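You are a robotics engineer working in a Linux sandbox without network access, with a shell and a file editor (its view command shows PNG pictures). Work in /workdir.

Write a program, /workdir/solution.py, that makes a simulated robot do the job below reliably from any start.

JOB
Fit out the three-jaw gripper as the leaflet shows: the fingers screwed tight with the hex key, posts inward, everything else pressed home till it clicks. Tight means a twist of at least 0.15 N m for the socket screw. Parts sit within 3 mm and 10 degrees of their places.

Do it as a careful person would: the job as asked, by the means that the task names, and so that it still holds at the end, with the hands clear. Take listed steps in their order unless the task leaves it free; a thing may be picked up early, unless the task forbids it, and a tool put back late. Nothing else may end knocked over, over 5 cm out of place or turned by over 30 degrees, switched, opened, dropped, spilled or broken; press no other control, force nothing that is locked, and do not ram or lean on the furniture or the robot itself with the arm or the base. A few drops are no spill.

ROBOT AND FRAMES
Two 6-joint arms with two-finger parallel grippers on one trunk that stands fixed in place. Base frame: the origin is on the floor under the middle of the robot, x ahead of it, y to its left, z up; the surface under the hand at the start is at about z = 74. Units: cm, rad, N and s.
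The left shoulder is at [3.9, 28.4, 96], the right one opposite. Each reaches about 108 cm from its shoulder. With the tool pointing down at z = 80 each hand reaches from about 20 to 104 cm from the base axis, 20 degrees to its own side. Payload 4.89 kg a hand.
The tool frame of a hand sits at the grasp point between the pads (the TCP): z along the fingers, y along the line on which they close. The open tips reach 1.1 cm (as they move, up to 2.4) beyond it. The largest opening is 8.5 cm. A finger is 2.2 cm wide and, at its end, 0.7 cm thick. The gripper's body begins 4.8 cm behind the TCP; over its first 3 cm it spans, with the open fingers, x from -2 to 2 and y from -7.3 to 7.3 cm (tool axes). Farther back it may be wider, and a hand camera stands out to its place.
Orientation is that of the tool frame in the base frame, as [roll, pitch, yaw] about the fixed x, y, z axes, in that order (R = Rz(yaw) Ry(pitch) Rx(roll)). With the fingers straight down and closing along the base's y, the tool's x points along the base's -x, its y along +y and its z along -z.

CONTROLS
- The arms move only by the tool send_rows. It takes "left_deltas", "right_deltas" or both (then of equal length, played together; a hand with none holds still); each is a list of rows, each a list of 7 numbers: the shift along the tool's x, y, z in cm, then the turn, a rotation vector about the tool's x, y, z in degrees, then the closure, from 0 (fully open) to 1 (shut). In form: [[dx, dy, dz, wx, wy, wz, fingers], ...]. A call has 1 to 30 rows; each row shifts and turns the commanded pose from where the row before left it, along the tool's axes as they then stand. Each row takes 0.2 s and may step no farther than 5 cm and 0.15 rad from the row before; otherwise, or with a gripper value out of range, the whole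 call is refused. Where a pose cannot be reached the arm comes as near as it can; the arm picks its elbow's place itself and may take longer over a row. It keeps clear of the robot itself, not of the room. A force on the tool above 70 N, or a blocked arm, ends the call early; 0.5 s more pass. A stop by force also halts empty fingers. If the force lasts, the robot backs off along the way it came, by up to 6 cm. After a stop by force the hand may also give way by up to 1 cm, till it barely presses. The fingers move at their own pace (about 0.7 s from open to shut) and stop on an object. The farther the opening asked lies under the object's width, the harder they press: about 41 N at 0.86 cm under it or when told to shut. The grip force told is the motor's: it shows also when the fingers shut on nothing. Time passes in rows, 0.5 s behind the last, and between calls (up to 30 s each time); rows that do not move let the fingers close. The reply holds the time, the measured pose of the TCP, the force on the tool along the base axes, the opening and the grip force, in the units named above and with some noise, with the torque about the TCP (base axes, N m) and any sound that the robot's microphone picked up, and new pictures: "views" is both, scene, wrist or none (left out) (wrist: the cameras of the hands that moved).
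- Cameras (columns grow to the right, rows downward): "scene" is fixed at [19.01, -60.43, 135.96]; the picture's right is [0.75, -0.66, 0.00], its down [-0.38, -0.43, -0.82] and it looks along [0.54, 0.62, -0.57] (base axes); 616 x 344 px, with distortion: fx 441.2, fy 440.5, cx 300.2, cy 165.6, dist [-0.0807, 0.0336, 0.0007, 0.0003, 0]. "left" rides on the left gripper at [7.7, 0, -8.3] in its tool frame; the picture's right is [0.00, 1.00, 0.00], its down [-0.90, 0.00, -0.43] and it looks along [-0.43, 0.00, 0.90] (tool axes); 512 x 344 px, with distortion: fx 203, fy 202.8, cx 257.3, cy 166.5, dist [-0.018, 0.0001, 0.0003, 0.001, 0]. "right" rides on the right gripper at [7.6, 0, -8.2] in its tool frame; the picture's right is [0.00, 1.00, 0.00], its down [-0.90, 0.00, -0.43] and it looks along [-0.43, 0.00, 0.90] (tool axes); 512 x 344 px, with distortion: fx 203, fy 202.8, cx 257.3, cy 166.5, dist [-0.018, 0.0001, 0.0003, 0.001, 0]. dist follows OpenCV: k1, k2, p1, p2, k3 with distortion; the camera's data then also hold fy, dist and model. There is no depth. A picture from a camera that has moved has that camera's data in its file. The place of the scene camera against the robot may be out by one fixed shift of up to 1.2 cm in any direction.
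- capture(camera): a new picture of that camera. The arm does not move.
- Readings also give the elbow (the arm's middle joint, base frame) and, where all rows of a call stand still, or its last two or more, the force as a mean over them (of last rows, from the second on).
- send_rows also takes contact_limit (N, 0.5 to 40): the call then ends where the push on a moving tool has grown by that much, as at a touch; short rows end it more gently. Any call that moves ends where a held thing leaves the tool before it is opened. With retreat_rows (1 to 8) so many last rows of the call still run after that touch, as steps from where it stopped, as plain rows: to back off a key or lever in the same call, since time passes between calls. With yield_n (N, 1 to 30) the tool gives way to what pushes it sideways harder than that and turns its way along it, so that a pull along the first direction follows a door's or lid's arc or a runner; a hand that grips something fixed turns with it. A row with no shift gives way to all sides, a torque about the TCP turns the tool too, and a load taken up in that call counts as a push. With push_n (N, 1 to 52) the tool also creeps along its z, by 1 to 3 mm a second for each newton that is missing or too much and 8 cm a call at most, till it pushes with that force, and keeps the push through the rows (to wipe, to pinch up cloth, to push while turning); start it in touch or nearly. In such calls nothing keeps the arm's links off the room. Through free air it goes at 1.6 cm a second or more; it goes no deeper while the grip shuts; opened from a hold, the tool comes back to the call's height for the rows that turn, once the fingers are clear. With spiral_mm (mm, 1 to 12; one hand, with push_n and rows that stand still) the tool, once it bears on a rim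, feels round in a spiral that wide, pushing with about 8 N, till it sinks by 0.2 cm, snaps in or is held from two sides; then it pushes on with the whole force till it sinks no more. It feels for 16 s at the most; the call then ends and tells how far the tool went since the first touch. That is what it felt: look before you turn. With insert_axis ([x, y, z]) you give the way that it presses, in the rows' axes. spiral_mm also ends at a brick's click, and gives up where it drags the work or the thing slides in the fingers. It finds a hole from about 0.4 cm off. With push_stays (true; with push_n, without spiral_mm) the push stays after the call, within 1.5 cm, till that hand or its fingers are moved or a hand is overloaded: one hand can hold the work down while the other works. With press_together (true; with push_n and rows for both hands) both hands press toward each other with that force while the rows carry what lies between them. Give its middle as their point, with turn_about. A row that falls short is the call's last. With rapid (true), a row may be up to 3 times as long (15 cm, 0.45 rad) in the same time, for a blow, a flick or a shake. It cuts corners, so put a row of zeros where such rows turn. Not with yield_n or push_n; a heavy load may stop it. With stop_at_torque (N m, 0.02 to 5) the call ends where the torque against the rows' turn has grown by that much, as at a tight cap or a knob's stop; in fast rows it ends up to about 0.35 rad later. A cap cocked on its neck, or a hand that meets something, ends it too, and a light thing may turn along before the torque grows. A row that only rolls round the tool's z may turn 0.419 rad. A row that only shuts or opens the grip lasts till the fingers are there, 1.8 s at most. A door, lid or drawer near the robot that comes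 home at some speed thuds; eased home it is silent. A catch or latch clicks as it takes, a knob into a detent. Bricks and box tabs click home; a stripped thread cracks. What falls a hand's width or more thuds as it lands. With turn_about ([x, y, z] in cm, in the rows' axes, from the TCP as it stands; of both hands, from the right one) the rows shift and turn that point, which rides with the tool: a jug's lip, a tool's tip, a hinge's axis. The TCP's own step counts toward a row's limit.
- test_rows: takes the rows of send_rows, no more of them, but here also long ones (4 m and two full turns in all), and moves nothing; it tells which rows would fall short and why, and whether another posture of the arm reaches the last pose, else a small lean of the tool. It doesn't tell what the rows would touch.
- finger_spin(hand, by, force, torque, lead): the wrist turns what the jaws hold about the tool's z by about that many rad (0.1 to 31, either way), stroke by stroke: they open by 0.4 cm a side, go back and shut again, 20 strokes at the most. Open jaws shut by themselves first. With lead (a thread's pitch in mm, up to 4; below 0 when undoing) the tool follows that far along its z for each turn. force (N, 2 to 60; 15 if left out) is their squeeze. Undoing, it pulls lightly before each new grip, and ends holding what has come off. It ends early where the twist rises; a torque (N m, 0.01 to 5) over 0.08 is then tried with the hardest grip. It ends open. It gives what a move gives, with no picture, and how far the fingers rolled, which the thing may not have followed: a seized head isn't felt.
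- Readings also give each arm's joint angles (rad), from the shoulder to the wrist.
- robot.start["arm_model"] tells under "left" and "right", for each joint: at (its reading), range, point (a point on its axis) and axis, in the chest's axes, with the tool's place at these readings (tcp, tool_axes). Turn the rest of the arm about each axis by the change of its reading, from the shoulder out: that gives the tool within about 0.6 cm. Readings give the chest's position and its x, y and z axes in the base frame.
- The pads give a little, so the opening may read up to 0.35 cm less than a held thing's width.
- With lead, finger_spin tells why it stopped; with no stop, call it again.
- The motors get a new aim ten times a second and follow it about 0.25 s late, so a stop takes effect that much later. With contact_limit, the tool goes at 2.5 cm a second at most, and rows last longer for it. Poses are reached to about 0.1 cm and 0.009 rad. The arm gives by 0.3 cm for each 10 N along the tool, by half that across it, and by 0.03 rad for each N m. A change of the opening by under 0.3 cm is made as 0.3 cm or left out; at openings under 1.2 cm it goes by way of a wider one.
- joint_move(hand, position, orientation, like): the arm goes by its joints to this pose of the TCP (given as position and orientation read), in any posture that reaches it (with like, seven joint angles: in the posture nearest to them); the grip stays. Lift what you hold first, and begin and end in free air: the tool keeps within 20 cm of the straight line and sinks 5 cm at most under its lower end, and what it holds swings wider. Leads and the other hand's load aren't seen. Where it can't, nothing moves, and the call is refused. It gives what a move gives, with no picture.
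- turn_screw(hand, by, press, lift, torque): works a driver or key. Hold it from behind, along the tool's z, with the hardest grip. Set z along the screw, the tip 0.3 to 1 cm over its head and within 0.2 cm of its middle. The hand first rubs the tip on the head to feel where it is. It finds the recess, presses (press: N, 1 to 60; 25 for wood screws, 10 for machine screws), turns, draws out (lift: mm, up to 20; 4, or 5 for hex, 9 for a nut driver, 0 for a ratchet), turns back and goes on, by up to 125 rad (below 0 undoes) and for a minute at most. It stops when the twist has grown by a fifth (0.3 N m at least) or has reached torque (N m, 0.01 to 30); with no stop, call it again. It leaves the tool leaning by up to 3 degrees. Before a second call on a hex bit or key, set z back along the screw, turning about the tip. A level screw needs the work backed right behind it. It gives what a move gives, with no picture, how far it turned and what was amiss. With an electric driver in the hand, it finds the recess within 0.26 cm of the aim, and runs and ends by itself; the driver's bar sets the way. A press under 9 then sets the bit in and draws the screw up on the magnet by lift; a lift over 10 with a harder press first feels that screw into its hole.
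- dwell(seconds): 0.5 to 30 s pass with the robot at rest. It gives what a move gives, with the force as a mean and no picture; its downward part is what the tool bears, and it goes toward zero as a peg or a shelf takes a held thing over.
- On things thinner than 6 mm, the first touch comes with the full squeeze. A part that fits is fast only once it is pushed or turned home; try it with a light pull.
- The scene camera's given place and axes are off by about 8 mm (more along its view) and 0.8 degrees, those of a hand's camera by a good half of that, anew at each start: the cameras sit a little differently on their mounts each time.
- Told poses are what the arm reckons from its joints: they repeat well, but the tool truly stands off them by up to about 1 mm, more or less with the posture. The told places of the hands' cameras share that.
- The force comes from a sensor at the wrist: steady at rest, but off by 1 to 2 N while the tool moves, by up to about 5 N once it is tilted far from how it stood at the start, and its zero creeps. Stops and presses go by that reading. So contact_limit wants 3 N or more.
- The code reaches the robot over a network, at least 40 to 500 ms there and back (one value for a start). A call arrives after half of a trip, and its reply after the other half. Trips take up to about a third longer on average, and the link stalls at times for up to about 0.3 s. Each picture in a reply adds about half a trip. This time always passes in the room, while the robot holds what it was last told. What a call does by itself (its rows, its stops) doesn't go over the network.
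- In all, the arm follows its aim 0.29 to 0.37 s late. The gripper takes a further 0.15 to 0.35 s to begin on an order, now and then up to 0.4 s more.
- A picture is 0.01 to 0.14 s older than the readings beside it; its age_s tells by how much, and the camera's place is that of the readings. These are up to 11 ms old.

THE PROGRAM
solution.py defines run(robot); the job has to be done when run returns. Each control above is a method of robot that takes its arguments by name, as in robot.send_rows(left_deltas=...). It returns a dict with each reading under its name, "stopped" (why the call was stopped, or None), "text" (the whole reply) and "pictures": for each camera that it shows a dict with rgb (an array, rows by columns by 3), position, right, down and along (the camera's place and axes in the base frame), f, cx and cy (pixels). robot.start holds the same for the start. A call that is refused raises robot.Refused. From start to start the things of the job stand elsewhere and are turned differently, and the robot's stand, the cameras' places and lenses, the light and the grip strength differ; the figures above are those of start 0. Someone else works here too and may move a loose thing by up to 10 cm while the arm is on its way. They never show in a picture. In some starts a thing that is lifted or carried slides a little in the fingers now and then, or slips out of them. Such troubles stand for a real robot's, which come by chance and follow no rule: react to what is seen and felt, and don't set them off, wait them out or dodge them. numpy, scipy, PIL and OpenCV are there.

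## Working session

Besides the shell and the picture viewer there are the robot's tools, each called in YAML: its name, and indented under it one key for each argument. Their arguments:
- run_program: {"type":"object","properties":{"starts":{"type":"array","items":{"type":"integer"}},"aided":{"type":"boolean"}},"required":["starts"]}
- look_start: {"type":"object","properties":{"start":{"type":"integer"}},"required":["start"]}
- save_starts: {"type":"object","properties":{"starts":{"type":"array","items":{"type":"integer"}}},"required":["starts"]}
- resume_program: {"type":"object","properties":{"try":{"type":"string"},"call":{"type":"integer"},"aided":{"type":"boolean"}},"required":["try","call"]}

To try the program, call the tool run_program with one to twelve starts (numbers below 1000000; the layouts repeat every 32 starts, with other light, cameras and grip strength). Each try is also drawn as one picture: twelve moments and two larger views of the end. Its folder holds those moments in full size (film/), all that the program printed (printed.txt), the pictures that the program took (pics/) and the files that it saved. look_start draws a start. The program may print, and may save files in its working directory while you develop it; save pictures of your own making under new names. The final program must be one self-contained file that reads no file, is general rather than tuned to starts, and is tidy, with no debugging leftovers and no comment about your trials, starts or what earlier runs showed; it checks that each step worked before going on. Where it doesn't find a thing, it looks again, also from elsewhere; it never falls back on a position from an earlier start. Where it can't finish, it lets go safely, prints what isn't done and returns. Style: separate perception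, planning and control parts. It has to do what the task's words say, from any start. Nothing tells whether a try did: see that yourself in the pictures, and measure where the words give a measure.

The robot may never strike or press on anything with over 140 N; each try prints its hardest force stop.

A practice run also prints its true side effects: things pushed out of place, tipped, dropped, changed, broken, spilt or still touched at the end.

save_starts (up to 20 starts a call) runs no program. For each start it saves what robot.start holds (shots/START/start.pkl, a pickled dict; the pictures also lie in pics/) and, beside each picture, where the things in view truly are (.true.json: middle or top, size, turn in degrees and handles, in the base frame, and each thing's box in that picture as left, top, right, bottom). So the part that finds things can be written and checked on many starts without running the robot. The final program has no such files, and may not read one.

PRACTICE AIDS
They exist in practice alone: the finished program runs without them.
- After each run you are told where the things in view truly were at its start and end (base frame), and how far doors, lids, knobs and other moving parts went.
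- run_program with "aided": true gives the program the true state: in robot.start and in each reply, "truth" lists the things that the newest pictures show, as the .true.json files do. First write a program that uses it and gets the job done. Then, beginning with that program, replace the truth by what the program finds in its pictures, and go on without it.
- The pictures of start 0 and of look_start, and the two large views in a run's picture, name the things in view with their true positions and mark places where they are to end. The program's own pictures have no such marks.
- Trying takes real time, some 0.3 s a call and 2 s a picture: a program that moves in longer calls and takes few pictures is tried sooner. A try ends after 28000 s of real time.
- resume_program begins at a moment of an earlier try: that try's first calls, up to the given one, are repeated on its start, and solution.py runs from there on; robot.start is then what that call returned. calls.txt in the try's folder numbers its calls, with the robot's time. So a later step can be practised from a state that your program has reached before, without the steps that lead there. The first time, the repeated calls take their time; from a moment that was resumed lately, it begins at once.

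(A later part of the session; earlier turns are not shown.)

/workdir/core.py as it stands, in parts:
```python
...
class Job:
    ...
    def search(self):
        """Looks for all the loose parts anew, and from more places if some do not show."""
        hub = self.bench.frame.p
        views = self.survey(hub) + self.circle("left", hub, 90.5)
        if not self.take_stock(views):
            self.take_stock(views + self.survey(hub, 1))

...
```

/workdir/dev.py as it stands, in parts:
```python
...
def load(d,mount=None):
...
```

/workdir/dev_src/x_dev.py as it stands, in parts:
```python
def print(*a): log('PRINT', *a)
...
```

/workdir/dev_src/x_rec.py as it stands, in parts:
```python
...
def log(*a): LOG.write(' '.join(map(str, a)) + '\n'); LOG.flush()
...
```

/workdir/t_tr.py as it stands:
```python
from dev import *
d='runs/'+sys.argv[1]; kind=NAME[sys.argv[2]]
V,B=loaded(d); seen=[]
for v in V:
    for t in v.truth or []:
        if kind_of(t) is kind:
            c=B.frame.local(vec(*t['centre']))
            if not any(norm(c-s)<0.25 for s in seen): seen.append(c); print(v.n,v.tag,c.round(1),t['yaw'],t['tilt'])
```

View /workdir/v/a.png

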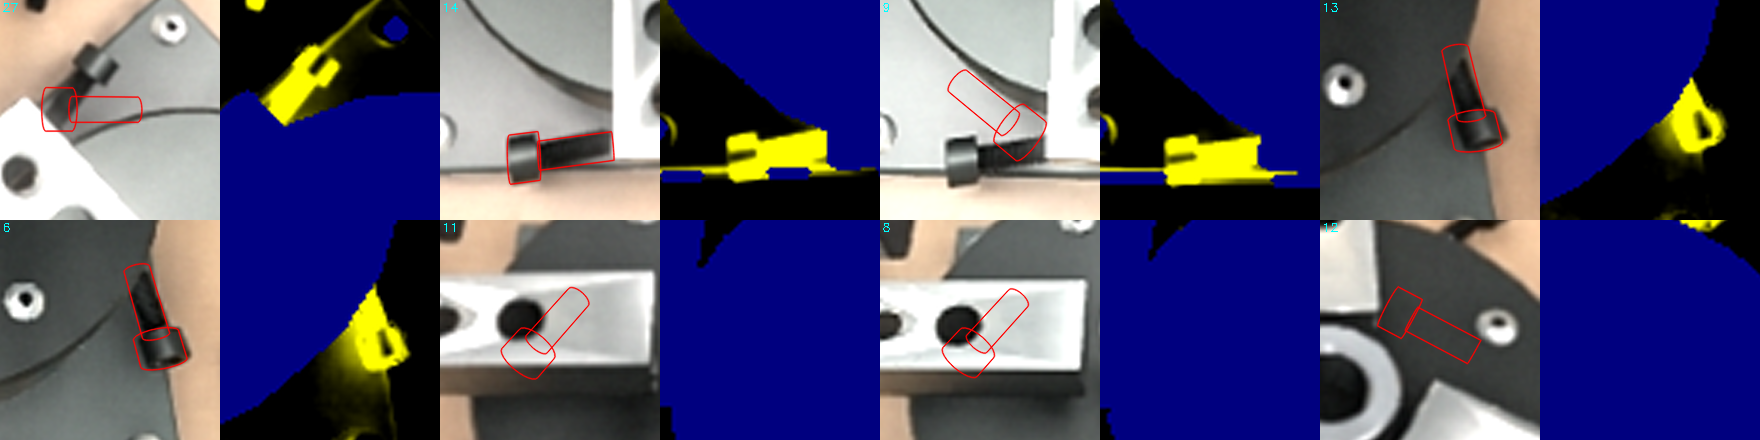

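View /workdir/v/b.png

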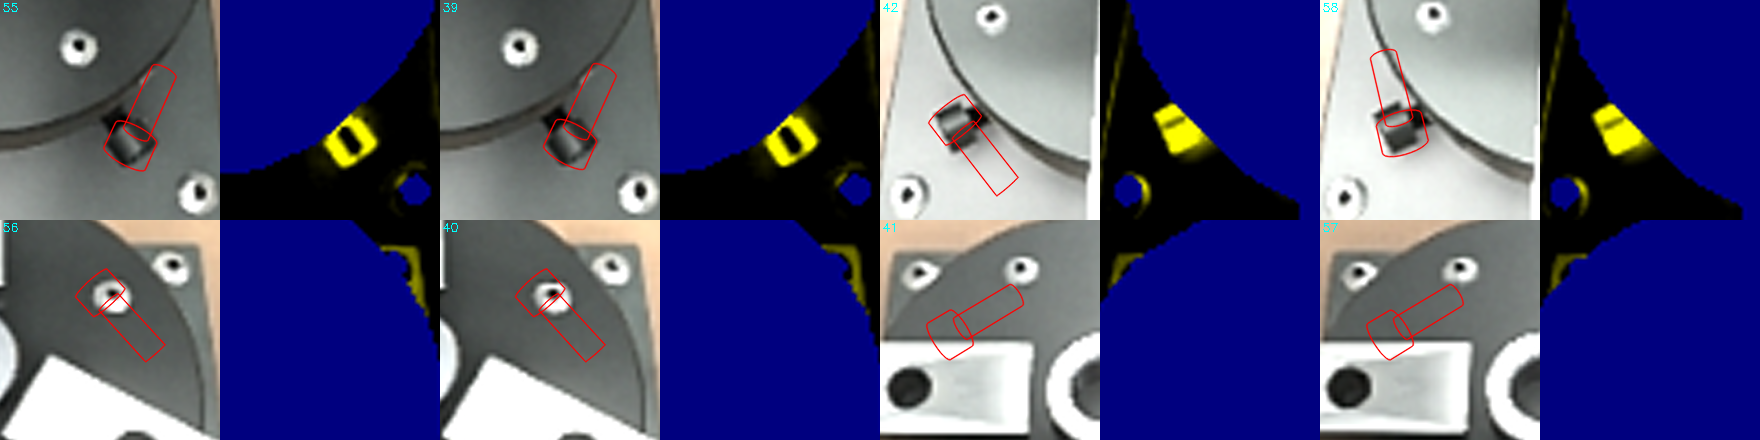

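```bash
cd /workdir; cat > t_gs.py <<'EOF'
import glob,re,sys
for d in sorted(sum([glob.glob('runs/'+a) for a in sys.argv[1:]],[])):
    L=open(d+'/log.txt').read().split('\n')
    for i,l in enumerate(L):
        if l.startswith('GRIP') and 'ready False' in l:
            s=[x for x in L[max(0,i-3):i] if x.startswith('TRUE sight')]
            out=next((x for x in L[i+1:] if x.startswith(('PRINT','LAY'))),'')
            mv=next(x for x in L[i+1:] if 'contact_limit' in x)
            m=re.search(r'lean(\[.*?\]) yaw(\S+)',mv); h=re.search(r'head=(\S+) (\D+)(\[.*?\]) err (\[.*?\])',s[-1]) if s else None
            skew=''
            if h and '(90, 0)' in l: skew=round((float(h[1])-float(m[2])+90)%180-90)
            print(d[5:].ljust(12),re.sub(' +',' ',l[5:].replace('ready False ','')).ljust(62),'at',h and re.sub(' +',' ',h[3]),'skew',skew,'lean',m[1],'->',out[:60].replace('PRINT Trouble','!!'))
EOF
python3 t_gs.py '023_*' '025_*' '026_*' '027_*' | cut -c1-200
```

```text
025_start0   right pin (90, 0) held [0. 0. 2.02] w 1.0 4.1                  at [-14.3 0.2 0.5] skew -40 lean [-0.1, -0.3] -> LAY pin off 0
025_start0   left pin (90, 0) held [-0.7 0. 1.98] w 2.7 4.45                at [-7.8 7.4 1.3] skew -78 lean [0.0, -0.1] -> LAY pin off 0
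025_start11  left red coupling (90, 0) held [0.7 0.03 1.61] w 3.6 5.39      at [-6.1 23.8 0.8] skew 77 lean [-0.2, 0.2] -> LAY red coupling off 0
025_start11  left pin (90, 0) held [0. 0. 2.02] w 1.0 2.6                   at [ 8.6 16.5 0.5] skew 0 lean [-0.1, -0.1] -> LAY pin off 0
025_start11  right screw (90, 0) held [0.75 0.32 1.97] w 1.3 3.11           at [13.3 -1.9 0.6] skew -20 lean [0.0, -0.0] -> LAY screw off 1
025_start16  right screw (90, 0) held [ 1.45 -0.35 2.05] w 1.3 3.06         at [ 7.7 -2.3 1. ] skew 20 lean [-0.6, 12.1] -> LAY screw off 1
025_start16  left red coupling (90, 0) held [ 0.7 -0.14 1.72] w 1.6 3.8     at [-5.8 25.9 0.8] skew 40 lean [0.3, -0.2] -> LAY red coupling off 0
025_start16  right loose key (90, 90) held [0.7 0. 1.57] w 0.7 2.3          at [ 13.5 -17.3 1. ] skew  lean [-0.0, 0.0] -> !!: the fingers did not close on the loose key
025_start16  right loose key (90, 90) held [0. 0.02 1.57] w 0.7 2.93        at [ 13.4 -17.3 1. ] skew  lean [0.0, 0.0] -> !!: the fingers did not close on the loose key
025_start16  right loose key (90, 90) held [ 0. -0.02 1.57] w 0.7 2.93      at [ 13.4 -17.3 1. ] skew  lean [0.1, 0.1] -> !!: the fingers did not close on the loose key
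025_start16  right loose key (90, 90) held [0. 0. 2.1] w 0.7 2.3            at [ 13.5 -17.3 1. ] skew  lean [0.2, -0.2] -> !!: the fingers did not close on the loose key
025_start16  right loose key (90, 90) held [0.7 0.27 1.57] w 0.7 3.1        at [ 13.4 -17.3 1. ] skew  lean [0.0, 0.2] -> !!: the fingers did not close on the loose key
025_start16  right loose key (90, 90) held [-1.5 0. 1.57] w 0.7 2.3         at [ 13.5 -17.3 1. ] skew  lean [0.1, -0.1] -> !!: the fingers did not close on the loose key
025_start16  right loose key (90, 90) held [-0.7 -0.23 1.57] w 0.7 3.1      at [ 13.5 -17. 1. ] skew  lean [0.1, -0.1] -> !!: the fingers did not close on the loose key
025_start16  right loose key (90, 90) held [ 0. -1.8 1.57] w 0.7 7.71       at [ 13.5 -17.3 1. ] skew  lean [-0.0, -0.1] -> !!: the fingers did not close on the loose key
025_start21  left pin (90, 0) held [-0.7 0. 2.02] w 1.0 2.6                 at [-4.5 9.5 0.5] skew 0 lean [-0.0, -0.2] -> LAY pin off 0
025_start21  right screw (90, 0) held [-0.7 -0.36 2.1 ] w 1.3 3.68          at [ 1.5 -8.3 1.1] skew -40 lean [12.2, 0.6] -> LAY screw off 0
025_start21  right blue coupling (90, 0) held [-0. 0.14 1.72] w 1.6 3.79    at [-21.3 -3.2 0.8] skew 20 lean [-0.1, 0.1] -> LAY blue coupling off 0
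025_start21  left pin (90, 0) held [0.7 0. 1.98] w 2.7 4.45                 at [-1.1 13.5 0.5] skew 78 lean [-0.0, -0.0] -> LAY pin off 0
025_start27  right pad (0, 0) held [0. 0. 1.85] w 1.8 3.4                   at [10.3 0.6 0.9] skew  lean [0.2, 0.2] -> LAY pad off 0
025_start27  left pin (90, 0) held [0. 0. 1.98] w 2.7 4.3                   at [-14.6 6.1 0.5] skew -90 lean [0.2, -0.0] -> LAY pin off 0
025_start27  left pin (90, 0) held [-0.7 0. 1.98] w 2.7 4.3                 at [-12.1 6.4 0.5] skew -90 lean [-0.3, 0.2] -> LAY pin off 0
025_start28  left pusher (90, 0) held [-0. 0.14 1.3 ] w 2.4 5.3             at [ 2. 10.1 1.2] skew 40 lean [-0.1, -0.1] -> LAY pusher off 0
025_start28  left blue coupling (90, 0) held [0. 0. 1.72] w 1.6 3.2         at [-16.7 4.5 0.8] skew 0 lean [0.1, -0.1] -> LAY blue coupling off 0
025_start28  right finger (0, 0) held [0. 0.24 0.42] w 2.0 3.74             at [ -2.3 -13.5 2.3] skew  lean [7.9, -0.2] -> LAY finger off 0
025_start28  right screw (90, 0) held [0. 0. 1.98] w 1.3 2.83               at [10.2 -4.9 0.6] skew 0 lean [0.4, 0.1] -> LAY screw off 1
025_start29  left screw (90, 0) held [0. 0.02 2.05] w 2.9 4.61              at [2.4 7.2 1.4] skew -89 lean [-11.7, 2.6] -> LAY screw off 0
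025_start29  left red coupling (90, 0) held [-0.7 -0. 1.61] w 3.6 5.2       at [-5.9 28.3 0.8] skew -90 lean [-0.0, -0.1] -> LAY red coupling off 0
025_start29  right pin (90, 0) held [-0.7 0. 1.98] w 2.7 4.3                at [-14.5 -21.1 0.5] skew 90 lean [-0.2, 0.4] -> LAY pin off 0
025_start29  right pin (90, 0) held [0. 0. 1.98] w 2.7 4.3                  at [ -2.5 -16.3 0.5] skew -90 lean [-0.1, -0.2] -> LAY pin off 0
025_start29  right pad (0, 0) held [0. 0. 1.85] w 1.8 3.4                   at [-13.1 -12.7 1. ] skew  lean [0.1, -0.1] -> LAY pad off 0
025_start29  right pad (90, 0) held [0.7 0. 1.62] w 1.8 3.4                 at [-15.2 -6.7 0.9] skew 0 lean [6.2, -10.3] -> LAY pad off 18
025_start29  left pad (0, 0) held [0. 0. 1.85] w 1.8 3.38                   at [-12.8 10.1 1. ] skew  lean [0.3, 0.0] -> LAY pad off 0
025_start29  right pad (0, 0) held [0. 0. 1.85] w 1.8 3.36                  at [ 7.5 -15. 1. ] skew  lean [-0.0, -0.4] -> LAY pad off 0
025_start29  left pad (0, 0) held [0. 0. 1.85] w 1.8 3.38                   at [-15.1 13.5 1. ] skew  lean [0.0, -0.1] -> LAY pad off 0
025_start29  right pad (0, 0) held [0. 0. 1.85] w 1.8 3.37                  at [ 7.4 -15. 1. ] skew  lean [0.0, -0.2] -> LAY pad off 0
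025_start29  right pad (0, 0) held [0. 0. 1.85] w 1.8 3.39                  at [ 7.5 -15. 1. ] skew  lean [0.2, -0.1] -> LAY pad off 0
025_start29  right pad (0, 0) held [0. 0. 1.85] w 1.8 3.37                  at [ 7.5 -15. 1. ] skew  lean [-0.0, -0.4] -> LAY pad off 0
025_start29  right pad (0, 0) held [0. 0. 1.85] w 1.8 3.39                  at [ 7.4 -15. 1. ] skew  lean [0.1, -0.2] -> LAY pad off 0
025_start29  right pad (0, 0) held [0. 0. 1.85] w 1.8 3.39                  at [ 7.4 -15.1 1. ] skew  lean [0.1, -0.3] -> LAY pad off 0
025_start29  right pad (0, 0) held [0. 0. 1.85] w 1.8 3.37                  at [ 7.5 -15. 1. ] skew  lean [0.1, -0.3] -> LAY pad off 0
025_start29  right pad (0, 0) held [0. 0. 1.85] w 1.8 3.37                  at [ 7.5 -15.1 1. ] skew  lean [-0.3, -0.2] -> LAY pad off 0
025_start29  right pad (0, 0) held [0. 0. 1.85] w 1.8 3.37                  at [ 7.6 -15. 1. ] skew  lean [-0.1, -0.2] -> LAY pad off 0
025_start29  right pad (0, 0) held [0. 0. 1.85] w 1.8 3.37                  at [ 7.5 -15. 1. ] skew  lean [-0.1, -0.2] -> LAY pad off 0
025_start29  right pad (0, 0) held [0. 0. 1.85] w 1.8 3.38                  at [ 7.5 -15. 1. ] skew  lean [-0.2, -0.3] -> LAY pad off 0
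025_start29  right pad (0, 0) held [0. 0. 1.85] w 1.8 3.38                  at [ 7.5 -15. 1. ] skew  lean [-0.1, -0.1] -> LAY pad off 0
025_start29  right pad (90, 0) held [0.7 0. 1.62] w 1.8 3.4                 at [-16.3 -10.9 0.9] skew 0 lean [6.8, -9.9] -> LAY pad off 18
025_start29  left pad (0, 0) held [0. 0. 1.85] w 1.8 3.4                    at [-15.8 -1. 1. ] skew  lean [-0.0, -0.1] -> LAY pad off 0
025_start30  right pin (90, 0) held [1.31 0.43 2.02] w 1.0 2.63             at [8.7 0.1 0.5] skew -40 lean [0.2, 0.0] -> LAY pin off 0
025_start30  right loose key (180, 0) held [0.04 0. 1.85] w 0.7 8.17        at [-18.4 -1.6 5. ] skew  lean [9.3, -7.7] -> LAY loose key off 14
025_start30  right pad (90, 0) held [0. 0. 1.62] w 1.8 3.4                  at [-22.6 -13.9 0.9] skew 0 lean [0.2, 0.3] -> LAY pad off 30
025_start30  right pad (90, 0) held [ 0.7 -0. 1.62] w 1.8 3.4               at [-18.3 -2.5 0.9] skew 0 lean [-10.4, -5.3] -> LAY pad off 18
025_start6   right screw (90, 0) held [-0.7 0.03 1.93] w 2.9 4.06           at [-8.4 -6.6 1.4] skew 78 lean [0.5, 0.9] -> LAY screw off 0
025_start6   left screw (90, 0) held [ 0. -0.03 2.23] w 2.9 4.67            at [-1.1 8. 1.1] skew -88 lean [-25.9, -4.3] -> LAY screw off 1
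025_start6   left red coupling (90, 0) held [-0. 0. 1.61] w 3.6 5.2         at [12.1 4.4 0.8] skew -90 lean [-0.2, -0.2] -> LAY red coupling off 0
025_start7   left pin (90, 0) held [0. 0. 2.02] w 1.0 3.4                   at [-2.3 8.6 1. ] skew -20 lean [-24.0, -1.3] -> LAY pin off 1
025_start7   right pad (0, 0) held [0. 0. 1.85] w 1.8 3.39                  at [ -6. -27.5 0.9] skew  lean [0.0, 0.0] -> LAY pad off 0
025_start8   left pin (90, 0) held [-0.7 0. 1.98] w 2.7 4.3                 at [-12.1 7.1 0.5] skew -90 lean [-0.1, -0.1] -> LAY pin off 0
025_start8   left pin (90, 0) held [0.7 0. 2.06] w 2.7 4.45                 at [15.3 28.3 0.5] skew 79 lean [-17.9, -16.0] -> LAY pin off 1
025_start8   right pin (90, 0) held [-0. 0. 2.1] w 1.0 4.03                 at [ 4.2 -8.9 0.9] skew -40 lean [23.9, -3.7] -> LAY pin off 0
025_start8   left screw (90, 0) held [ 0. -0. 1.98] w 1.3 2.83              at None skew  lean [0.0, 0.2] -> LAY screw off 1
025_start8   left screw (90, 0) held [0. 0. 1.98] w 1.3 2.83                at None skew  lean [0.0, 0.2] -> LAY screw off 1
025_start8   left screw (90, 0) held [0. 0. 1.98] w 1.3 2.83                at None skew  lean [-0.1, -0.2] -> LAY screw off 1
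025_start8   left screw (90, 0) held [-0. 0. 1.98] w 1.3 2.83               at None skew  lean [-0.1, -0.2] -> LAY screw off 1
025_start8   left screw (90, 0) held [0. 0. 1.98] w 1.3 2.83                at [-17.9 8.9 0.6] skew 0 lean [-0.0, -0.3] -> LAY screw off 1
025_start8   left screw (90, 0) held [0. 0. 1.98] w 1.3 2.83                at None skew  lean [0.1, -0.4] -> LAY screw off 1
025_start8   left screw (90, 0) held [0. 0. 1.98] w 1.3 2.83                at [-17.9 8.9 0.6] skew 0 lean [0.0, -0.0] -> LAY screw off 1
025_start8   left screw (90, 0) held [0. 0. 1.98] w 1.3 2.83                at None skew  lean [0.0, 0.1] -> LAY screw off 1
025_start8   left screw (90, 0) held [0. 0. 1.98] w 1.3 2.83                at [-17.8 8.9 0.6] skew 0 lean [-0.2, 0.1] -> LAY screw off 1
025_start8   left screw (90, 0) held [0. 0. 1.98] w 1.3 2.83                at None skew  lean [-0.3, -0.3] -> LAY screw off 1
025_start8   left screw (90, 0) held [0. 0. 1.98] w 1.3 2.83                at [-18. 8.9 0.6] skew 0 lean [0.3, 0.1] -> LAY screw off 1
025_start8   left screw (90, 0) held [0. 0. 1.98] w 1.3 2.83                at [-17.8 9. 0.6] skew 0 lean [-0.2, 0.1] -> LAY screw off 1
025_start8   left screw (90, 0) held [ 0. -0. 1.98] w 1.3 2.83              at None skew  lean [-0.2, -0.2] -> LAY screw off 1
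025_start8   left screw (90, 0) held [0. 0. 1.98] w 1.3 2.83                at [-18. 9. 0.6] skew 1 lean [-0.0, 0.1] -> LAY screw off 1
025_start8   left screw (90, 0) held [0. 0. 1.98] w 1.3 2.83                at None skew  lean [0.2, -0.1] -> LAY screw off 1
025_start8   left screw (90, 0) held [0. 0. 1.98] w 1.3 2.83                at [-17.9 8.9 0.6] skew 0 lean [0.1, 0.1] -> LAY screw off 1
025_start8   left screw (90, 0) held [0. 0. 1.98] w 1.3 2.83                at [-18. 9. 0.6] skew 0 lean [0.3, 0.1] -> LAY screw off 1
025_start8   left screw (90, 0) held [0. 0. 1.98] w 1.3 2.83                at None skew  lean [0.1, 0.1] -> LAY screw off 1
025_start8   left screw (90, 0) held [0. 0. 1.98] w 1.3 2.83                at [-17.9 8.9 0.6] skew 0 lean [0.1, -0.0] -> LAY screw off 1
025_start8   left screw (90, 0) held [0. 0. 1.98] w 1.3 2.83                at [-18. 9. 0.6] skew 0 lean [0.2, -0.0] -> LAY screw off 1
025_start8   left screw (90, 0) held [0. 0. 1.98] w 1.3 2.83                at [-17.9 8.9 0.6] skew 0 lean [0.2, -0.0] -> LAY screw off 1
025_start8   left screw (90, 0) held [0. 0. 1.98] w 1.3 2.83                at None skew  lean [-0.2, -0.2] -> LAY screw off 1
025_start8   left screw (90, 0) held [0. 0. 1.98] w 1.3 2.83                at [-17.9 8.9 0.6] skew 0 lean [-0.2, -0.2] -> LAY screw off 1
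025_start8   left screw (90, 0) held [0. 0. 1.98] w 1.3 2.83                at None skew  lean [-0.2, 0.0] -> LAY screw off 1
025_start8   left screw (90, 0) held [0. 0. 1.98] w 1.3 2.83                at [-18. 8.9 0.6] skew 0 lean [0.1, -0.3] -> LAY screw off 1
025_start8   left screw (90, 0) held [0. 0. 1.98] w 1.3 2.83                at None skew  lean [0.1, 0.1] -> LAY screw off 1
025_start8   left screw (90, 0) held [0. 0. 1.98] w 1.3 2.83                at [-17.9 9. 0.6] skew -1 lean [-0.0, -0.1] -> LAY screw off 1
025_start8   left screw (90, 0) held [0. 0. 1.98] w 1.3 2.83                at [-17.9 9. 0.6] skew 0 lean [-0.1, 0.0] -> LAY screw off 1
025_start8   left screw (90, 0) held [0. 0. 1.98] w 1.3 2.83                at [-17.9 8.9 0.6] skew 0 lean [-0.2, 0.1] -> LAY screw off 1
025_start8   left screw (90, 0) held [0. 0. 1.98] w 1.3 2.83                at None skew  lean [0.1, 0.1] -> LAY screw off 1
025_start8   left screw (90, 0) held [0. 0. 1.98] w 1.3 2.83                at [-18. 9. 0.6] skew 0 lean [0.2, -0.1] -> LAY screw off 1
025_start8   left screw (90, 0) held [0. 0. 1.98] w 1.3 2.83                at [-18. 9. 0.6] skew 0 lean [0.1, -0.2] -> LAY screw off 1
025_start8   left screw (90, 0) held [0. 0. 1.98] w 1.3 2.83                at None skew  lean [-0.0, 0.0] -> LAY screw off 1
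025_start8   left screw (90, 0) held [0. 0. 1.98] w 1.3 2.83                at [-17.8 8.9 0.6] skew 0 lean [-0.0, 0.0] -> LAY screw off 1
025_start8   left screw (90, 0) held [0. 0. 1.98] w 1.3 2.83                at [-18. 9. 0.6] skew 0 lean [-0.0, 0.0] -> LAY screw off 1
025_start8   left screw (90, 0) held [0. 0. 1.98] w 1.3 2.83                at [-17.8 8.9 0.6] skew -1 lean [-0.0, 0.0] -> LAY screw off 1
025_start8   left screw (90, 0) held [0. 0. 1.98] w 1.3 2.83                at None skew  lean [0.0, -0.1] -> LAY screw off 1
025_start8   left screw (90, 0) held [0. 0. 1.98] w 1.3 2.83                at [-17.9 9. 0.6] skew 0 lean [0.1, 0.1] -> LAY screw off 1
025_start8   left screw (90, 0) held [0. 0. 1.98] w 1.3 2.83                at None skew  lean [0.0, -0.0] -> LAY screw off 1
025_start8   left screw (90, 0) held [0. 0. 1.98] w 1.3 2.83                at [-17.9 8.9 0.6] skew 0 lean [-0.1, 0.0] -> LAY screw off 1
025_start8   left screw (90, 0) held [0. 0. 1.98] w 1.3 2.83                at None skew  lean [0.0, -0.1] -> LAY screw off 1
025_start8   left screw (90, 0) held [0. 0. 1.98] w 1.3 2.83                at [-18. 9. 0.6] skew 0 lean [0.0, -0.0] -> LAY screw off 1
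025_start8   left screw (90, 0) held [0. 0. 1.98] w 1.3 2.83                at None skew  lean [0.0, -0.0] -> LAY screw off 1
025_start8   left screw (90, 0) held [ 0. -0. 1.98] w 1.3 2.83              at [-17.8 9. 0.6] skew 0 lean [0.2, -0.1] -> LAY screw off 1
025_start8   left screw (90, 0) held [0. 0. 1.98] w 1.3 2.83                at None skew  lean [-0.2, 0.1] -> LAY screw off 1
025_start8   left screw (90, 0) held [0. 0. 1.98] w 1.3 2.83                at [-17.9 9. 0.6] skew 0 lean [-0.0, 0.0] -> LAY screw off 1
025_start8   left screw (90, 0) held [0. 0. 1.98] w 1.3 2.83                at [-18. 9. 0.6] skew 0 lean [-0.2, 0.0] -> LAY screw off 1
025_start8   left screw (90, 0) held [0. 0. 1.98] w 1.3 2.83                at [-17.9 8.9 0.6] skew 0 lean [-0.0, 0.0] -> LAY screw off 1
025_start9   right screw (90, 0) held [-1.49 -0. 1.97] w 1.3 2.83           at [-8.9 -6.7 1.4] skew 0 lean [0.1, -0.0] -> LAY screw off 1
< truncated lines 110-180 >
... -> LAY screw off 1
026_start35  left screw (90, 0) held [0. 0. 1.98] w 1.3 2.83                at [-17.9 1.7 0.6] skew 0 lean [-0.3, -0.1] -> LAY screw off 1
026_start35  left screw (90, 0) held [0. 0. 1.98] w 1.3 2.83                at [-17.9 1.6 0.6] skew 1 lean [-0.1, -0.0] -> LAY screw off 1
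026_start35  left screw (90, 0) held [0. 0. 1.98] w 1.3 2.83                at [-17.9 1.7 0.6] skew 0 lean [-0.3, 0.2] -> LAY screw off 1
026_start35  left screw (90, 0) held [0. 0. 1.98] w 1.3 2.83                at [-17.9 1.6 0.6] skew 0 lean [-0.0, 0.1] -> LAY screw off 1
026_start35  left screw (90, 0) held [0. 0. 1.98] w 1.3 2.83                at [-17.8 1.9 0.6] skew 0 lean [-0.2, -0.0] -> LAY screw off 1
026_start35  left screw (90, 0) held [0. 0. 1.98] w 1.3 2.83                at [-18. 1.7 0.6] skew 0 lean [-0.1, -0.2] -> LAY screw off 1
026_start35  left screw (90, 0) held [0. 0. 1.98] w 1.3 2.83                at [-17.9 1.6 0.6] skew 0 lean [-0.2, 0.0] -> LAY screw off 1
026_start35  left screw (90, 0) held [0. 0. 1.98] w 1.3 2.83                at [-17.9 1.6 0.6] skew 0 lean [-0.4, -0.0] -> LAY screw off 1
026_start35  left screw (90, 0) held [0. 0. 1.98] w 1.3 2.83                at [-17.9 1.6 0.6] skew 0 lean [-0.3, 0.2] -> LAY screw off 1
026_start35  left screw (90, 0) held [0. 0. 1.98] w 1.3 2.83                at [-18. 1.7 0.6] skew 0 lean [-0.3, -0.1] -> LAY screw off 1
026_start35  left screw (90, 0) held [0. 0. 1.98] w 1.3 2.83                at [-17.9 1.6 0.6] skew 0 lean [-0.3, -0.0] -> LAY screw off 1
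026_start35  left screw (90, 0) held [0. 0. 1.98] w 1.3 2.83                at [-18. 1.7 0.6] skew 0 lean [-0.2, 0.0] -> LAY screw off 1
026_start35  left screw (90, 0) held [0. 0. 1.98] w 1.3 2.83                at [-17.9 1.6 0.6] skew 0 lean [-0.1, -0.0] -> LAY screw off 1
026_start35  left screw (90, 0) held [0. 0. 1.98] w 1.3 2.83                at [-17.9 1.6 0.6] skew 0 lean [0.0, -0.1] -> LAY screw off 1
026_start35  left screw (90, 0) held [0. 0. 1.98] w 1.3 2.83                at [-17.9 1.6 0.6] skew 0 lean [0.1, -0.2] -> LAY screw off 1
026_start35  left screw (90, 0) held [0. 0. 1.98] w 1.3 2.83                at [-18. 1.7 0.6] skew 0 lean [0.1, 0.1] -> LAY screw off 1
026_start35  left screw (90, 0) held [0. 0. 1.98] w 1.3 2.83                at [-17.9 1.7 0.6] skew 0 lean [0.1, 0.0] -> LAY screw off 1
026_start35  left screw (90, 0) held [0. 0. 1.98] w 1.3 2.83                at [-17.9 1.7 0.6] skew 0 lean [0.2, -0.2] -> LAY screw off 1
026_start35  left screw (90, 0) held [0. 0. 1.98] w 1.3 2.83                at [-17.9 1.7 0.6] skew 1 lean [0.1, -0.0] -> LAY screw off 1
026_start35  left screw (90, 0) held [0. 0. 1.98] w 1.3 2.83                at [-18. 1.8 0.6] skew 0 lean [0.2, -0.1] -> LAY screw off 1
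026_start35  left screw (90, 0) held [0. 0. 1.98] w 1.3 2.83                at [-17.9 1.8 0.6] skew 0 lean [0.2, -0.1] -> LAY screw off 1
026_start35  left screw (90, 0) held [0. 0. 1.98] w 1.3 2.83                at [-18. 1.7 0.6] skew 0 lean [-0.0, -0.2] -> LAY screw off 1
026_start35  left screw (90, 0) held [0. 0. 1.98] w 1.3 2.83                at [-17.9 1.7 0.6] skew 0 lean [0.0, -0.1] -> LAY screw off 1
026_start35  left screw (90, 0) held [0. 0. 1.98] w 1.3 2.83                at [-17.9 1.6 0.6] skew 0 lean [-0.1, -0.3] -> LAY screw off 1
026_start35  left screw (90, 0) held [0. 0. 1.98] w 1.3 2.83                at [-18. 1.7 0.6] skew 0 lean [0.0, -0.1] -> LAY screw off 1
026_start35  left screw (90, 0) held [0. 0. 1.98] w 1.3 2.83                at [-18. 1.7 0.6] skew 0 lean [0.0, -0.0] -> LAY screw off 1
026_start35  left screw (90, 0) held [0. 0. 1.98] w 1.3 2.83                at [-17.9 1.6 0.6] skew 0 lean [0.1, -0.2] -> LAY screw off 1
026_start35  left screw (90, 0) held [0. 0. 1.98] w 1.3 2.83                at [-17.8 1.6 0.6] skew 0 lean [-0.0, -0.1] -> LAY screw off 1
026_start35  left screw (90, 0) held [0. 0. 1.98] w 1.3 2.83                at [-17.9 1.6 0.6] skew 0 lean [0.0, -0.1] -> LAY screw off 1
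026_start35  left screw (90, 0) held [0. 0. 1.98] w 1.3 2.83                at [-17.9 1.7 0.6] skew 0 lean [-0.1, -0.3] -> LAY screw off 1
026_start35  left screw (90, 0) held [0. 0. 1.98] w 1.3 2.83                at [-18. 1.7 0.6] skew 0 lean [-0.2, -0.1] -> LAY screw off 1
026_start35  left screw (90, 0) held [0. 0. 1.98] w 1.3 2.83                at [-18. 1.8 0.6] skew 0 lean [-0.4, -0.2] -> LAY screw off 1
026_start35  left screw (90, 0) held [0. 0. 1.98] w 1.3 2.83                at [-17.9 1.8 0.6] skew 0 lean [-0.1, -0.0] -> LAY screw off 1
026_start35  left screw (90, 0) held [0. 0. 1.98] w 1.3 2.83                at [-18. 1.7 0.6] skew 0 lean [-0.2, -0.1] -> LAY screw off 1
026_start35  left screw (90, 0) held [0. 0. 1.98] w 1.3 2.83                at [-17.9 1.7 0.6] skew 0 lean [0.0, -0.4] -> LAY screw off 1
026_start35  left screw (90, 0) held [0. 0. 1.98] w 1.3 2.83                at [-17.8 1.6 0.6] skew 0 lean [-0.1, -0.2] -> LAY screw off 1
026_start35  left screw (90, 0) held [-0. 0. 1.98] w 1.3 2.83               at [-18. 1.7 0.6] skew 0 lean [0.0, -0.1] -> LAY screw off 1
026_start35  left screw (90, 0) held [0. 0. 1.98] w 1.3 2.83                at [-18. 1.8 0.6] skew 0 lean [-0.0, -0.2] -> LAY screw off 1
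026_start35  left screw (90, 0) held [0. 0. 1.98] w 1.3 2.83                at [-17.8 1.7 0.6] skew 0 lean [-0.1, -0.2] -> LAY screw off 1
026_start35  left screw (90, 0) held [0. 0. 1.98] w 1.3 2.83                at [-17.8 1.7 0.6] skew 0 lean [0.1, -0.0] -> LAY screw off 1
026_start35  left screw (90, 0) held [0. 0. 1.98] w 1.3 2.83                at [-18. 1.8 0.6] skew 0 lean [-0.1, -0.1] -> LAY screw off 1
026_start35  left screw (90, 0) held [0. 0. 1.98] w 1.3 2.83                at [-17.8 1.7 0.6] skew 1 lean [-0.0, 0.0] -> LAY screw off 1
026_start35  left screw (90, 0) held [-0. -0. 1.98] w 1.3 2.83              at [-18. 1.8 0.6] skew 0 lean [-0.1, -0.1] -> LAY screw off 1
026_start35  left screw (90, 0) held [0. 0. 1.98] w 1.3 2.83                at [-18. 1.7 0.6] skew 0 lean [-0.1, -0.3] -> LAY screw off 1
026_start35  left screw (90, 0) held [0. 0. 1.98] w 1.3 2.83                at [-18. 1.8 0.6] skew 1 lean [-0.2, -0.1] -> LAY screw off 1
026_start35  left screw (90, 0) held [0. 0. 1.98] w 1.3 2.83                at [-17.9 1.7 0.6] skew 0 lean [-0.1, -0.2] -> LAY screw off 1
026_start35  left screw (90, 0) held [0. 0. 1.98] w 1.3 2.83                at [-17.8 1.6 0.6] skew 0 lean [-0.0, -0.1] -> LAY screw off 1
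026_start35  left screw (90, 0) held [0. 0. 1.98] w 1.3 2.83                at [-17.9 1.6 0.6] skew 0 lean [-0.1, -0.3] -> LAY screw off 1
026_start35  left screw (90, 0) held [0. 0. 1.98] w 1.3 2.83                at [-18. 1.7 0.6] skew 0 lean [0.1, -0.3] -> LAY screw off 1
026_start35  left screw (90, 0) held [0. 0. 1.98] w 1.3 2.83                at [-17.9 1.7 0.6] skew 0 lean [-0.3, -0.1] -> LAY screw off 1
026_start35  left screw (90, 0) held [0. 0. 1.98] w 1.3 2.83                at [-17.9 1.8 0.6] skew 0 lean [-0.2, -0.2] -> LAY screw off 1
026_start35  left screw (90, 0) held [0. 0. 1.98] w 1.3 2.83                at [-17.9 1.6 0.6] skew -1 lean [-0.3, -0.1] -> LAY screw off 1
026_start35  left screw (90, 0) held [0. 0. 1.98] w 1.3 2.83                at [-17.9 1.6 0.6] skew 0 lean [-0.1, -0.2] -> LAY screw off 1
026_start35  left screw (90, 0) held [0. 0. 1.98] w 1.3 2.83                at [-18. 1.7 0.6] skew 0 lean [-0.1, 0.0] -> LAY screw off 1
026_start35  left screw (90, 0) held [0. 0. 1.98] w 1.3 2.83                at [-18.1 1.8 0.6] skew 0 lean [0.0, -0.1] -> LAY screw off 1
026_start35  left screw (90, 0) held [0. 0. 1.98] w 1.3 2.83                at [-17.9 1.7 0.6] skew 0 lean [-0.1, -0.1] -> LAY screw off 1
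026_start35  left screw (90, 0) held [0. 0. 1.98] w 1.3 2.83                at [-18. 1.8 0.6] skew 0 lean [-0.1, -0.3] -> LAY screw off 1
026_start35  left screw (90, 0) held [0. 0. 1.98] w 1.3 2.83                at [-17.9 1.7 0.6] skew 0 lean [-0.0, 0.0] -> LAY screw off 1
026_start35  left screw (90, 0) held [0. 0. 1.98] w 1.3 2.83                at [-18. 1.7 0.6] skew 0 lean [-0.1, -0.0] -> LAY screw off 1
026_start35  left screw (90, 0) held [0. 0. 1.98] w 1.3 2.83                at [-17.9 1.7 0.6] skew -1 lean [-0.1, -0.2] -> LAY screw off 1
026_start35  left screw (90, 0) held [0. 0. 1.98] w 1.3 2.83                at [-17.9 1.7 0.6] skew 0 lean [-0.2, 0.1] -> LAY screw off 1
026_start35  left screw (90, 0) held [0. 0. 1.98] w 1.3 2.83                at [-17.9 1.7 0.6] skew 0 lean [-0.1, -0.3] -> LAY screw off 1
026_start35  left screw (90, 0) held [0. 0. 1.98] w 1.3 2.83                at [-18. 1.7 0.6] skew 0 lean [-0.2, 0.0] -> LAY screw off 1
026_start35  left screw (90, 0) held [0. 0. 1.98] w 1.3 2.83                at [-17.9 1.7 0.6] skew 0 lean [-0.3, 0.2] -> LAY screw off 1
026_start35  left screw (90, 0) held [0. 0. 1.98] w 1.3 2.83                at [-18. 1.8 0.6] skew 0 lean [-0.0, 0.1] -> LAY screw off 1
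026_start37  left red coupling (90, 0) held [ 0. -0. 1.61] w 3.6 5.2        at [17.8 30.7 0.8] skew 90 lean [0.2, -0.1] -> LAY red coupling off 0
026_start37  left pin (90, 0) held [0.8 0. 2.02] w 1.0 2.6                  at [ 8.5 19.9 0.5] skew 0 lean [-0.2, 0.2] -> LAY pin off 0
026_start52  right screw (90, 0) held [0.7 0.03 1.93] w 2.9 4.66            at [ 9.3 -2.4 0.6] skew -78 lean [1.0, -0.3] -> LAY screw off 0
026_start52  right pin (90, 0) held [0. 0. 2.02] w 1.0 3.39                 at [ 1.2 -8.4 1.1] skew 20 lean [24.1, 0.3] -> LAY pin off 0
026_start52  right finger (0, 0) held [ 0. -0.24 0.42] w 2.0 3.74           at [-15.4 -3.5 2.3] skew  lean [-1.4, -7.9] -> LAY finger off 0
026_start52  right screw (90, 0) held [-0.79 0. 1.97] w 1.3 2.83            at [-6.1 -9.5 0.6] skew 0 lean [-0.1, 0.2] -> LAY screw off 1
026_start8   left pin (90, 0) held [-0.7 -0. 1.98] w 2.7 4.3                at [-12.2 7.1 0.5] skew 90 lean [-0.1, 0.0] -> LAY pin off 0
026_start8   right pin (90, 0) held [-0.7 -0.13 2.02] w 1.0 3.64            at [ 4.3 -9. 0.9] skew -40 lean [0.8, 8.1] -> LAY pin off 0
026_start8   left pin (90, 0) held [-0.7 0. 1.98] w 2.7 4.45                at [15.1 28.5 0.5] skew 78 lean [0.2, -0.1] -> LAY pin off 0
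026_start8   right finger (90, 90) held [ 2.29 -0. 1.34] w 5.2 6.8          at [ -9. -10.1 0.9] skew  lean [0.1, -0.0] -> LAY finger off 35
026_start9   right screw (90, 0) held [-1.49 0. 1.97] w 1.3 2.83            at [-8.8 -6.8 1.4] skew 0 lean [0.1, -0.1] -> LAY screw off 1
026_start9   left red coupling (90, 0) held [0. 0. 1.61] w 3.6 5.2          at [ 8.5 18.9 0.8] skew 90 lean [0.2, 0.2] -> LAY red coupling off 0
026_start9   left pin (90, 0) held [0. 0. 1.98] w 2.7 4.3                   at [-13.6 21.6 0.5] skew 89 lean [-0.1, 0.1] -> LAY pin off 0
027_start21  left pin (90, 0) held [-0.7 -0. 2.02] w 1.0 2.6                at [-4.4 9.5 0.5] skew 0 lean [0.0, 0.2] -> LAY pin off 0
027_start21  right screw (90, 0) held [-0.7 -0.36 2.1 ] w 1.3 3.68          at [ 1.4 -8.2 1.1] skew -40 lean [12.2, 0.4] -> !!: a move was stopped (stopped in row 4 (right h
027_start21  right screw (180, 0) held [0.04 0. 1.85] w 1.3 2.89            at [ 0.7 -9.5 1.5] skew  lean [12.3, 0.2] -> LAY screw off 18
027_start21  right blue coupling (90, 0) held [0. 0.14 1.72] w 1.6 3.79     at [-21.4 -3.2 0.8] skew 20 lean [0.3, 0.2] -> LAY blue coupling off 0
027_start21  right pin (90, 0) held [-0.7 0. 2.06] w 2.7 4.3                at [-22.9 -39.3 0.5] skew 90 lean [0.4, 24.2] -> LAY pin off 0
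027_start21  left screw (180, 0) held [ 0.04 -0. 1.85] w 1.3 2.9            at [-17.9 8.6 1.5] skew  lean [-6.0, -10.3] -> LAY screw off 18
027_start35  right finger (0, 0) held [0.24 0. 0.61] w 2.0 3.6              at [ -5.6 -12.3 2.3] skew  lean [17.6, 31.5] -> LAY finger off 0
027_start36  left pin (90, 0) held [-1.37 0.27 2.39] w 1.0 2.81             at [7.2 6.5 1.2] skew 20 lean [0.1, 0.1] -> LAY pin off 1
027_start36  left pin (90, 0) held [0. 0. 2.02] w 1.0 2.6                   at [ 0.5 12.2 0.5] skew 0 lean [-0.0, -0.3] -> LAY pin off 0
027_start36  left screw (90, 0) held [-0.79 -0. 1.97] w 1.3 2.23            at [ 1.4 30.7 0.6] skew 0 lean [-0.1, 0.1] -> LAY screw off 1
027_start38  right screw (90, 0) held [-0.7 0.03 1.93] w 2.9 4.66           at [-8.5 -6.5 1.4] skew 78 lean [0.6, 1.0] -> LAY screw off 0
027_start38  left screw (90, 0) held [-0.7 -0.02 2.05] w 2.9 4.65           at [-0. 7.9 1.2] skew -78 lean [-11.9, 0.2] -> LAY screw off 1
027_start38  right pin (90, 0) held [0. 0. 2.02] w 1.0 3.46                 at [ -4.8 -12.2 0.5] skew -19 lean [-0.2, 0.2] -> LAY pin off 0
027_start39  left pin (90, 0) held [-1.44 -0. 1.72] w 1.0 2.6               at [-2.2 8.6 1. ] skew 0 lean [-0.2, 0.1] -> LAY pin off 2
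027_start42  left screw (90, 0) held [0.7 0.25 2.1 ] w 1.3 3.13             at [3.5 8.7 0.9] skew -20 lean [-8.8, -13.4] -> LAY screw off 1
027_start42  left pin (90, 0) held [-0.7 -0. 2.24] w 2.7 3.46               at [-12.2 22.1 0.5] skew -78 lean [-7.9, -1.1] -> LAY pin off 0
027_start42  left screw (90, 0) held [0. 0.02 1.93] w 2.9 4.61              at [-0.9 12.1 0.6] skew 90 lean [-0.3, -1.3] -> LAY screw off 0
027_start43  right screw (90, 0) held [-0.75 -0.32 1.97] w 1.3 3.11         at [13.3 -2. 0.6] skew -20 lean [-0.0, 0.1] -> LAY screw off 1
027_start44  left red coupling (90, 0) held [0.7 0.37 1.72] w 1.6 4.4       at [-1.5 10.1 0.8] skew -40 lean [0.0, 0.1] -> LAY red coupling off 0
027_start44  right screw (90, 0) held [1.29 0.64 2.13] w 1.3 3.17           at [ 6.7 -3.1 1.4] skew -39 lean [2.2, 14.0] -> !!: the fingers did not close on the screw
027_start44  right screw (90, 0) held [ 0. -0. 1.98] w 1.3 2.83             at [10.3 -5.2 0.6] skew 0 lean [0.3, 0.1] -> LAY screw off 1
027_start44  right screw (180, 0) held [-0.62 0. 2.28] w 1.3 2.9            at [ 4.2 -5.5 2.2] skew  lean [18.8, 15.4] -> !!: the fingers did not close on the screw
027_start45  left red coupling (90, 0) held [0. 0. 1.61] w 3.6 5.2          at [-1.5 10.4 0.8] skew -90 lean [0.2, -0.0] -> LAY red coupling off 0
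027_start45  left screw (90, 0) held [-0.7 -0.03 1.98] w 1.3 3.27           at [-13.7 6.6 0.6] skew -20 lean [0.2, -0.0] -> LAY screw off 1
027_start46  right screw (90, 0) held [-0.7 -0.03 1.98] w 1.3 3.98          at [11.4 1.6 0.6] skew -40 lean [6.1, 10.5] -> LAY screw off 1
027_start46  right pad (0, 0) held [-0.66 0. 2.07] w 1.8 3.39               at [ 18.9 -25. 0.9] skew  lean [9.4, -7.8] -> LAY pad off 0
027_start47  left screw (90, 0) held [-1.28 0.63 2.09] w 1.3 3.17           at [2.1 7.1 1.4] skew 40 lean [-11.9, 0.8] -> LAY screw off 1
027_start47  left pin (90, 0) held [-0.7 -0.15 2.06] w 1.0 3.16             at [-21.3 29.8 0.5] skew -20 lean [9.2, 8.0] -> LAY pin off 0
027_start47  left pin (90, 0) held [ 0. -0. 1.98] w 2.7 4.3                 at [-13.8 0.6 0.5] skew -90 lean [-0.1, -0.3] -> LAY pin off 0
```

```bash
cd /workdir; export OMP_NUM_THREADS=1 OPENBLAS_NUM_THREADS=1; grep -n -E "PRINT|TRUE|GRIP|STOCK|LAY|=====" runs/027_start42/log.txt | cut -c1-170 | grep -B9 -A12 "no room"; python3 t_tr.py 027_start42 pin
```

```text
233:TRUE sight same=True q=0.38 (90, 0) head=156 pin [-17.8  -1.1   0.5] err [ 0.11 -0.13 -0.  ] yaw -26.0 tilt 90
234:GRIP left pin (90, 0) ready True held [1.05 0.   2.02] w 1.0 2.6
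269:TRUE pressed proud=0.01 pin [-2.2  3.9  7.3] err [-0.05 -0.01  0.  ] yaw 117.0 tilt 180
276:LAY pin off 30
284:TRUE sight same=True q=0.40 (90, 0) head=-96 pin [-19.5  -5.7   0.5] err [ 0.05  0.16 -0.  ] yaw 173.0 tilt 90
285:GRIP right pin (90, 0) ready True held [1.05 0.   2.02] w 1.0 2.6
320:TRUE pressed proud=-0.12 pin [-2.2  3.9  7.3] err [-0.05 -0.01  0.  ] yaw -18.0 tilt 1
321:===== pin
323:TRUE sight same=True q=0.30 (90, 0) head=112 pin [-12.2  22.1   0.5] err [ 0.14 -0.01 -0.  ] yaw 23.0 tilt 90
324:PRINT Trouble: there is no room to grip the pin
325:===== recover
336:STOCK True key46 pad55 pad54 pad52 fin55 fin42 fin37 pin36 scr36 scr34 scr33
337:===== pin
339:TRUE sight same=True q=0.31 (90, 0) head=109 pin [-12.2  22.1   0.5] err [ 0.14 -0.01 -0.  ] yaw 23.0 tilt 90
340:GRIP left pin (90, 0) ready False held [-0.7  -0.    2.24] w 2.7 3.46
347:LAY pin off 0
355:TRUE sight same=True q=0.31 (90, 0) head=108 pin [-19.5  -1.6   0.5] err [ 0.03 -0.21 -0.  ] yaw 21.0 tilt 90
356:GRIP left pin (90, 0) ready True held [1.05 0.   2.02] w 1.0 2.6
391:TRUE pressed proud=0.03 pin [-2.3 -3.9  7.3] err [ 0.03 -0.    0.  ] yaw -142.0 tilt 180
398:LAY pin off 30
406:TRUE sight same=True q=0.40 (90, 0) head=-97 pin [-19.4  -5.8   0.5] err [ 0.07  0.2  -0.  ] yaw -8.0 tilt 90
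407:GRIP right pin (90, 0) ready True held [1.05 0.   2.02] w 1.0 2.6
0  [-15.5  32.9   0.5] -82.0 90
0  [15.8 29.8  0.5] 68.0 90
0  [-17.9  -0.9   0.5] -26.0 90
149 sight pin [4.5 0.  7.3] 131.0 1
157 search [-12.3  22.1   0.5] 23.0 90
205 sight pin [-19.6  -5.8   0.5] 173.0 90
233 sight pin [-2.2  3.9  7.3] -18.0 1
255 sight pin [-19.5  -1.4   0.5] 21.0 90
321 sight finger [-2.3 -3.9  7.3] -130.0 0
```

```bash
cd /workdir; export OMP_NUM_THREADS=1 OPENBLAS_NUM_THREADS=1; for a in "027_start42 blue" "027_start36 screw" "027_start21 pin" "026_start37 red" "026_start37 blue"; do echo "== $a"; set -- $a; grep -B12 "did not close" runs/$1/log.txt | grep -E "^(TRUE|GRIP|#)" | grep -E "TRUE|contact|g0.0" | cut -c1-150 | tail -3; python3 t_tr.py $a | head -9; done
```

```text
== 027_start42 blue
TRUE sight same=True q=0.32 (90, 0) head=-4 blue coupling [-14.8   5.4   0.8] err [ 0.08 -0.13 -0.  ] yaw 177.0 tilt 90
#28  t=105.5 {'contact_limit': 4} | l[15] [36.69, 7.44, 76.53] lean[0.0, -0.0] yaw-4.0 F[0.2, -0.2, 0.1] Tz0.01 g3.17/0.0 
#29  t=107.1 {} | l[1] [36.68, 7.44, 76.53] lean[0.0, -0.0] yaw-4.0 F[0.2, -0.3, 0.1] Tz0.01 g0.0/29.6 
0  [-14.9   5.5   0.8] 177.0 90
33 search [-23.9   6.6   0.8] 89.0 90
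69 sight red coupling [-7.9  2.4  4.6] 74.0 1
== 027_start36 screw
TRUE sight same=True q=0.40 (90, 0) head=170 screw [-4.2 31.6  0.6] err [0.01 0.02 0.07] yaw -9.0 tilt 81
#362  t=941.3 {'contact_limit': 4} | l[16] [49.33, 28.35, 76.39] lean[-0.3, 0.1] yaw-9.9 F[0.7, -0.9, 1.0] Tz0.03 g2.4/0.1 
#364  t=943.6 {} | l[1] [49.33, 28.35, 76.48] lean[-0.3, 0.1] yaw-9.9 F[0.7, -0.5, 0.4] Tz0.05 g0.0/30.7 
0  [ 5.7 36.   0.5] 89.0 81
0  [-4.2 31.6  0.5] -9.0 81
0  [12.  27.   0.5] -107.0 81
368 search [ 1.4 30.8  0.5] 46.0 81
406 sight screw [ 6.1 -0.   8.7] 98.0 0
432 sight screw [-3.1  5.3  8.7] -152.0 0
443 sight screw [-17.9   8.8   0.5] 70.0 81
468 sight key [-3.1 -5.3  8.7] 149.0 0
582 gauge [-3.   5.3  7.9] -163.0 0
== 027_start21 pin
TRUE sight same=True q=0.33 (90, 0) head=91 pin [-19.6 -30.3   0.5] err [ 0.03 -0.07 -0.  ] yaw 0.0 tilt 90
#203  t=620.4 {'contact_limit': 4} | l[16] [32.99, -29.3, 76.38] lean[0.1, 0.0] yaw-88.7 F[0.5, -0.2, 1.5] Tz0.02 g2.64/0.1 
#205  t=623.2 {} | l[1] [32.96, -29.29, 76.49] lean[0.2, 0.0] yaw-88.7 F[0.4, -0.5, 0.4] Tz0.02 g0.0/28.7 
0  [-4.5  9.7  0.5] 89.0 90
0  [ -4.6 -10.6   0.5] -113.0 90
0  [ 7.2 11.7  0.5] -55.0 90
24 search [-20.1  17.8   0.5] -115.0 90
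201 sight pin [-19.6 -30.2   0.5] 0.0 90
209 search [-22.9 -39.3   0.5] -179.0 90
259 sight pin [-19.6  17.9   0.5] -171.0 90
285 sight pin [ 4.5 -0.1  7.3] 5.0 1
323 sight pin [-19.4  18.1   0.5] -62.0 90
== 026_start37 red
TRUE sight same=True q=0.39 (90, 0) head=-142 blue coupling [-7.  15.4  0.8] err [ 0.01  0.01 -0.  ] yaw 37.0 tilt 90
#18  t=70.5 {'contact_limit': 4} | l[15] [56.27, 23.04, 76.53] lean[-0.1, -0.1] yaw38.2 F[-0.1, 0.9, 0.6] Tz0.02 g3.17/0.1 
#19  t=72.0 {} | l[1] [56.27, 23.04, 76.54] lean[-0.1, -0.1] yaw38.2 F[-0.3, 1.0, 0.7] Tz0.03 g0.0/24.8 
0  [17.7 30.7  0.8] -65.0 90
65 search [-13.6  17.3   0.8] -32.0 90
100 sight pusher [-7.9 -2.4  4.6] 123.0 0
== 026_start37 blue
TRUE sight same=True q=0.39 (90, 0) head=-142 blue coupling [-7.  15.4  0.8] err [ 0.01  0.01 -0.  ] yaw 37.0 tilt 90
#18  t=70.5 {'contact_limit': 4} | l[15] [56.27, 23.04, 76.53] lean[-0.1, -0.1] yaw38.2 F[-0.1, 0.9, 0.6] Tz0.02 g3.17/0.1 
#19  t=72.0 {} | l[1] [56.27, 23.04, 76.54] lean[-0.1, -0.1] yaw38.2 F[-0.3, 1.0, 0.7] Tz0.03 g0.0/24.8 
0  [-7.  15.4  0.8] 37.0 90
23 search [-16.5  13.7   0.8] 129.0 90
58 sight red coupling [-7.9  2.4  4.6] 94.0 0
```

```bash
cd /workdir; cat > t_dl.py <<'EOF'
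import glob,re,sys,pickle,numpy as np
for d in sorted(sum([glob.glob('runs/'+a) for a in sys.argv[1:]],[])):
    try: hub=pickle.load(open(d+'/cal.pkl','rb'))['left'][0]
    except Exception: continue
    L=open(d+'/log.txt').read().split('\n'); out=[]
    for i,l in enumerate(L):
        if l.startswith('PRINT') and ('left the tool' in l or 'slipped' in l or 'slid down' in l):
            mv=[x for x in L[:i] if x.startswith('#')][-1]; g=[x for x in L[:i] if x.startswith('GRIP')][-1]
            p=np.array(eval(re.search(r'\| \w\[\d+\] (\[.*?\])',mv)[1]))-hub
            out.append(f"{g.split()[2]}{p.round().astype(int).tolist()}".replace(' ',''))
    if out: print(d[5:],' '.join(out))
EOF
python3 t_dl.py '023_*' '025_*' '026_*' '027_*'
```

```text
Traceback (most recent call last):
  File "/workdir/t_dl.py", line 8, in <module>
    mv=[x for x in L[:i] if x.startswith('#')][-1]; g=[x for x in L[:i] if x.startswith('GRIP')][-1]
                                                      ~~~~~~~~~~~~~~~~~~~~~~~~~~~~~~~~~~~~~~~~~~^^^^
IndexError: list index out of range
```

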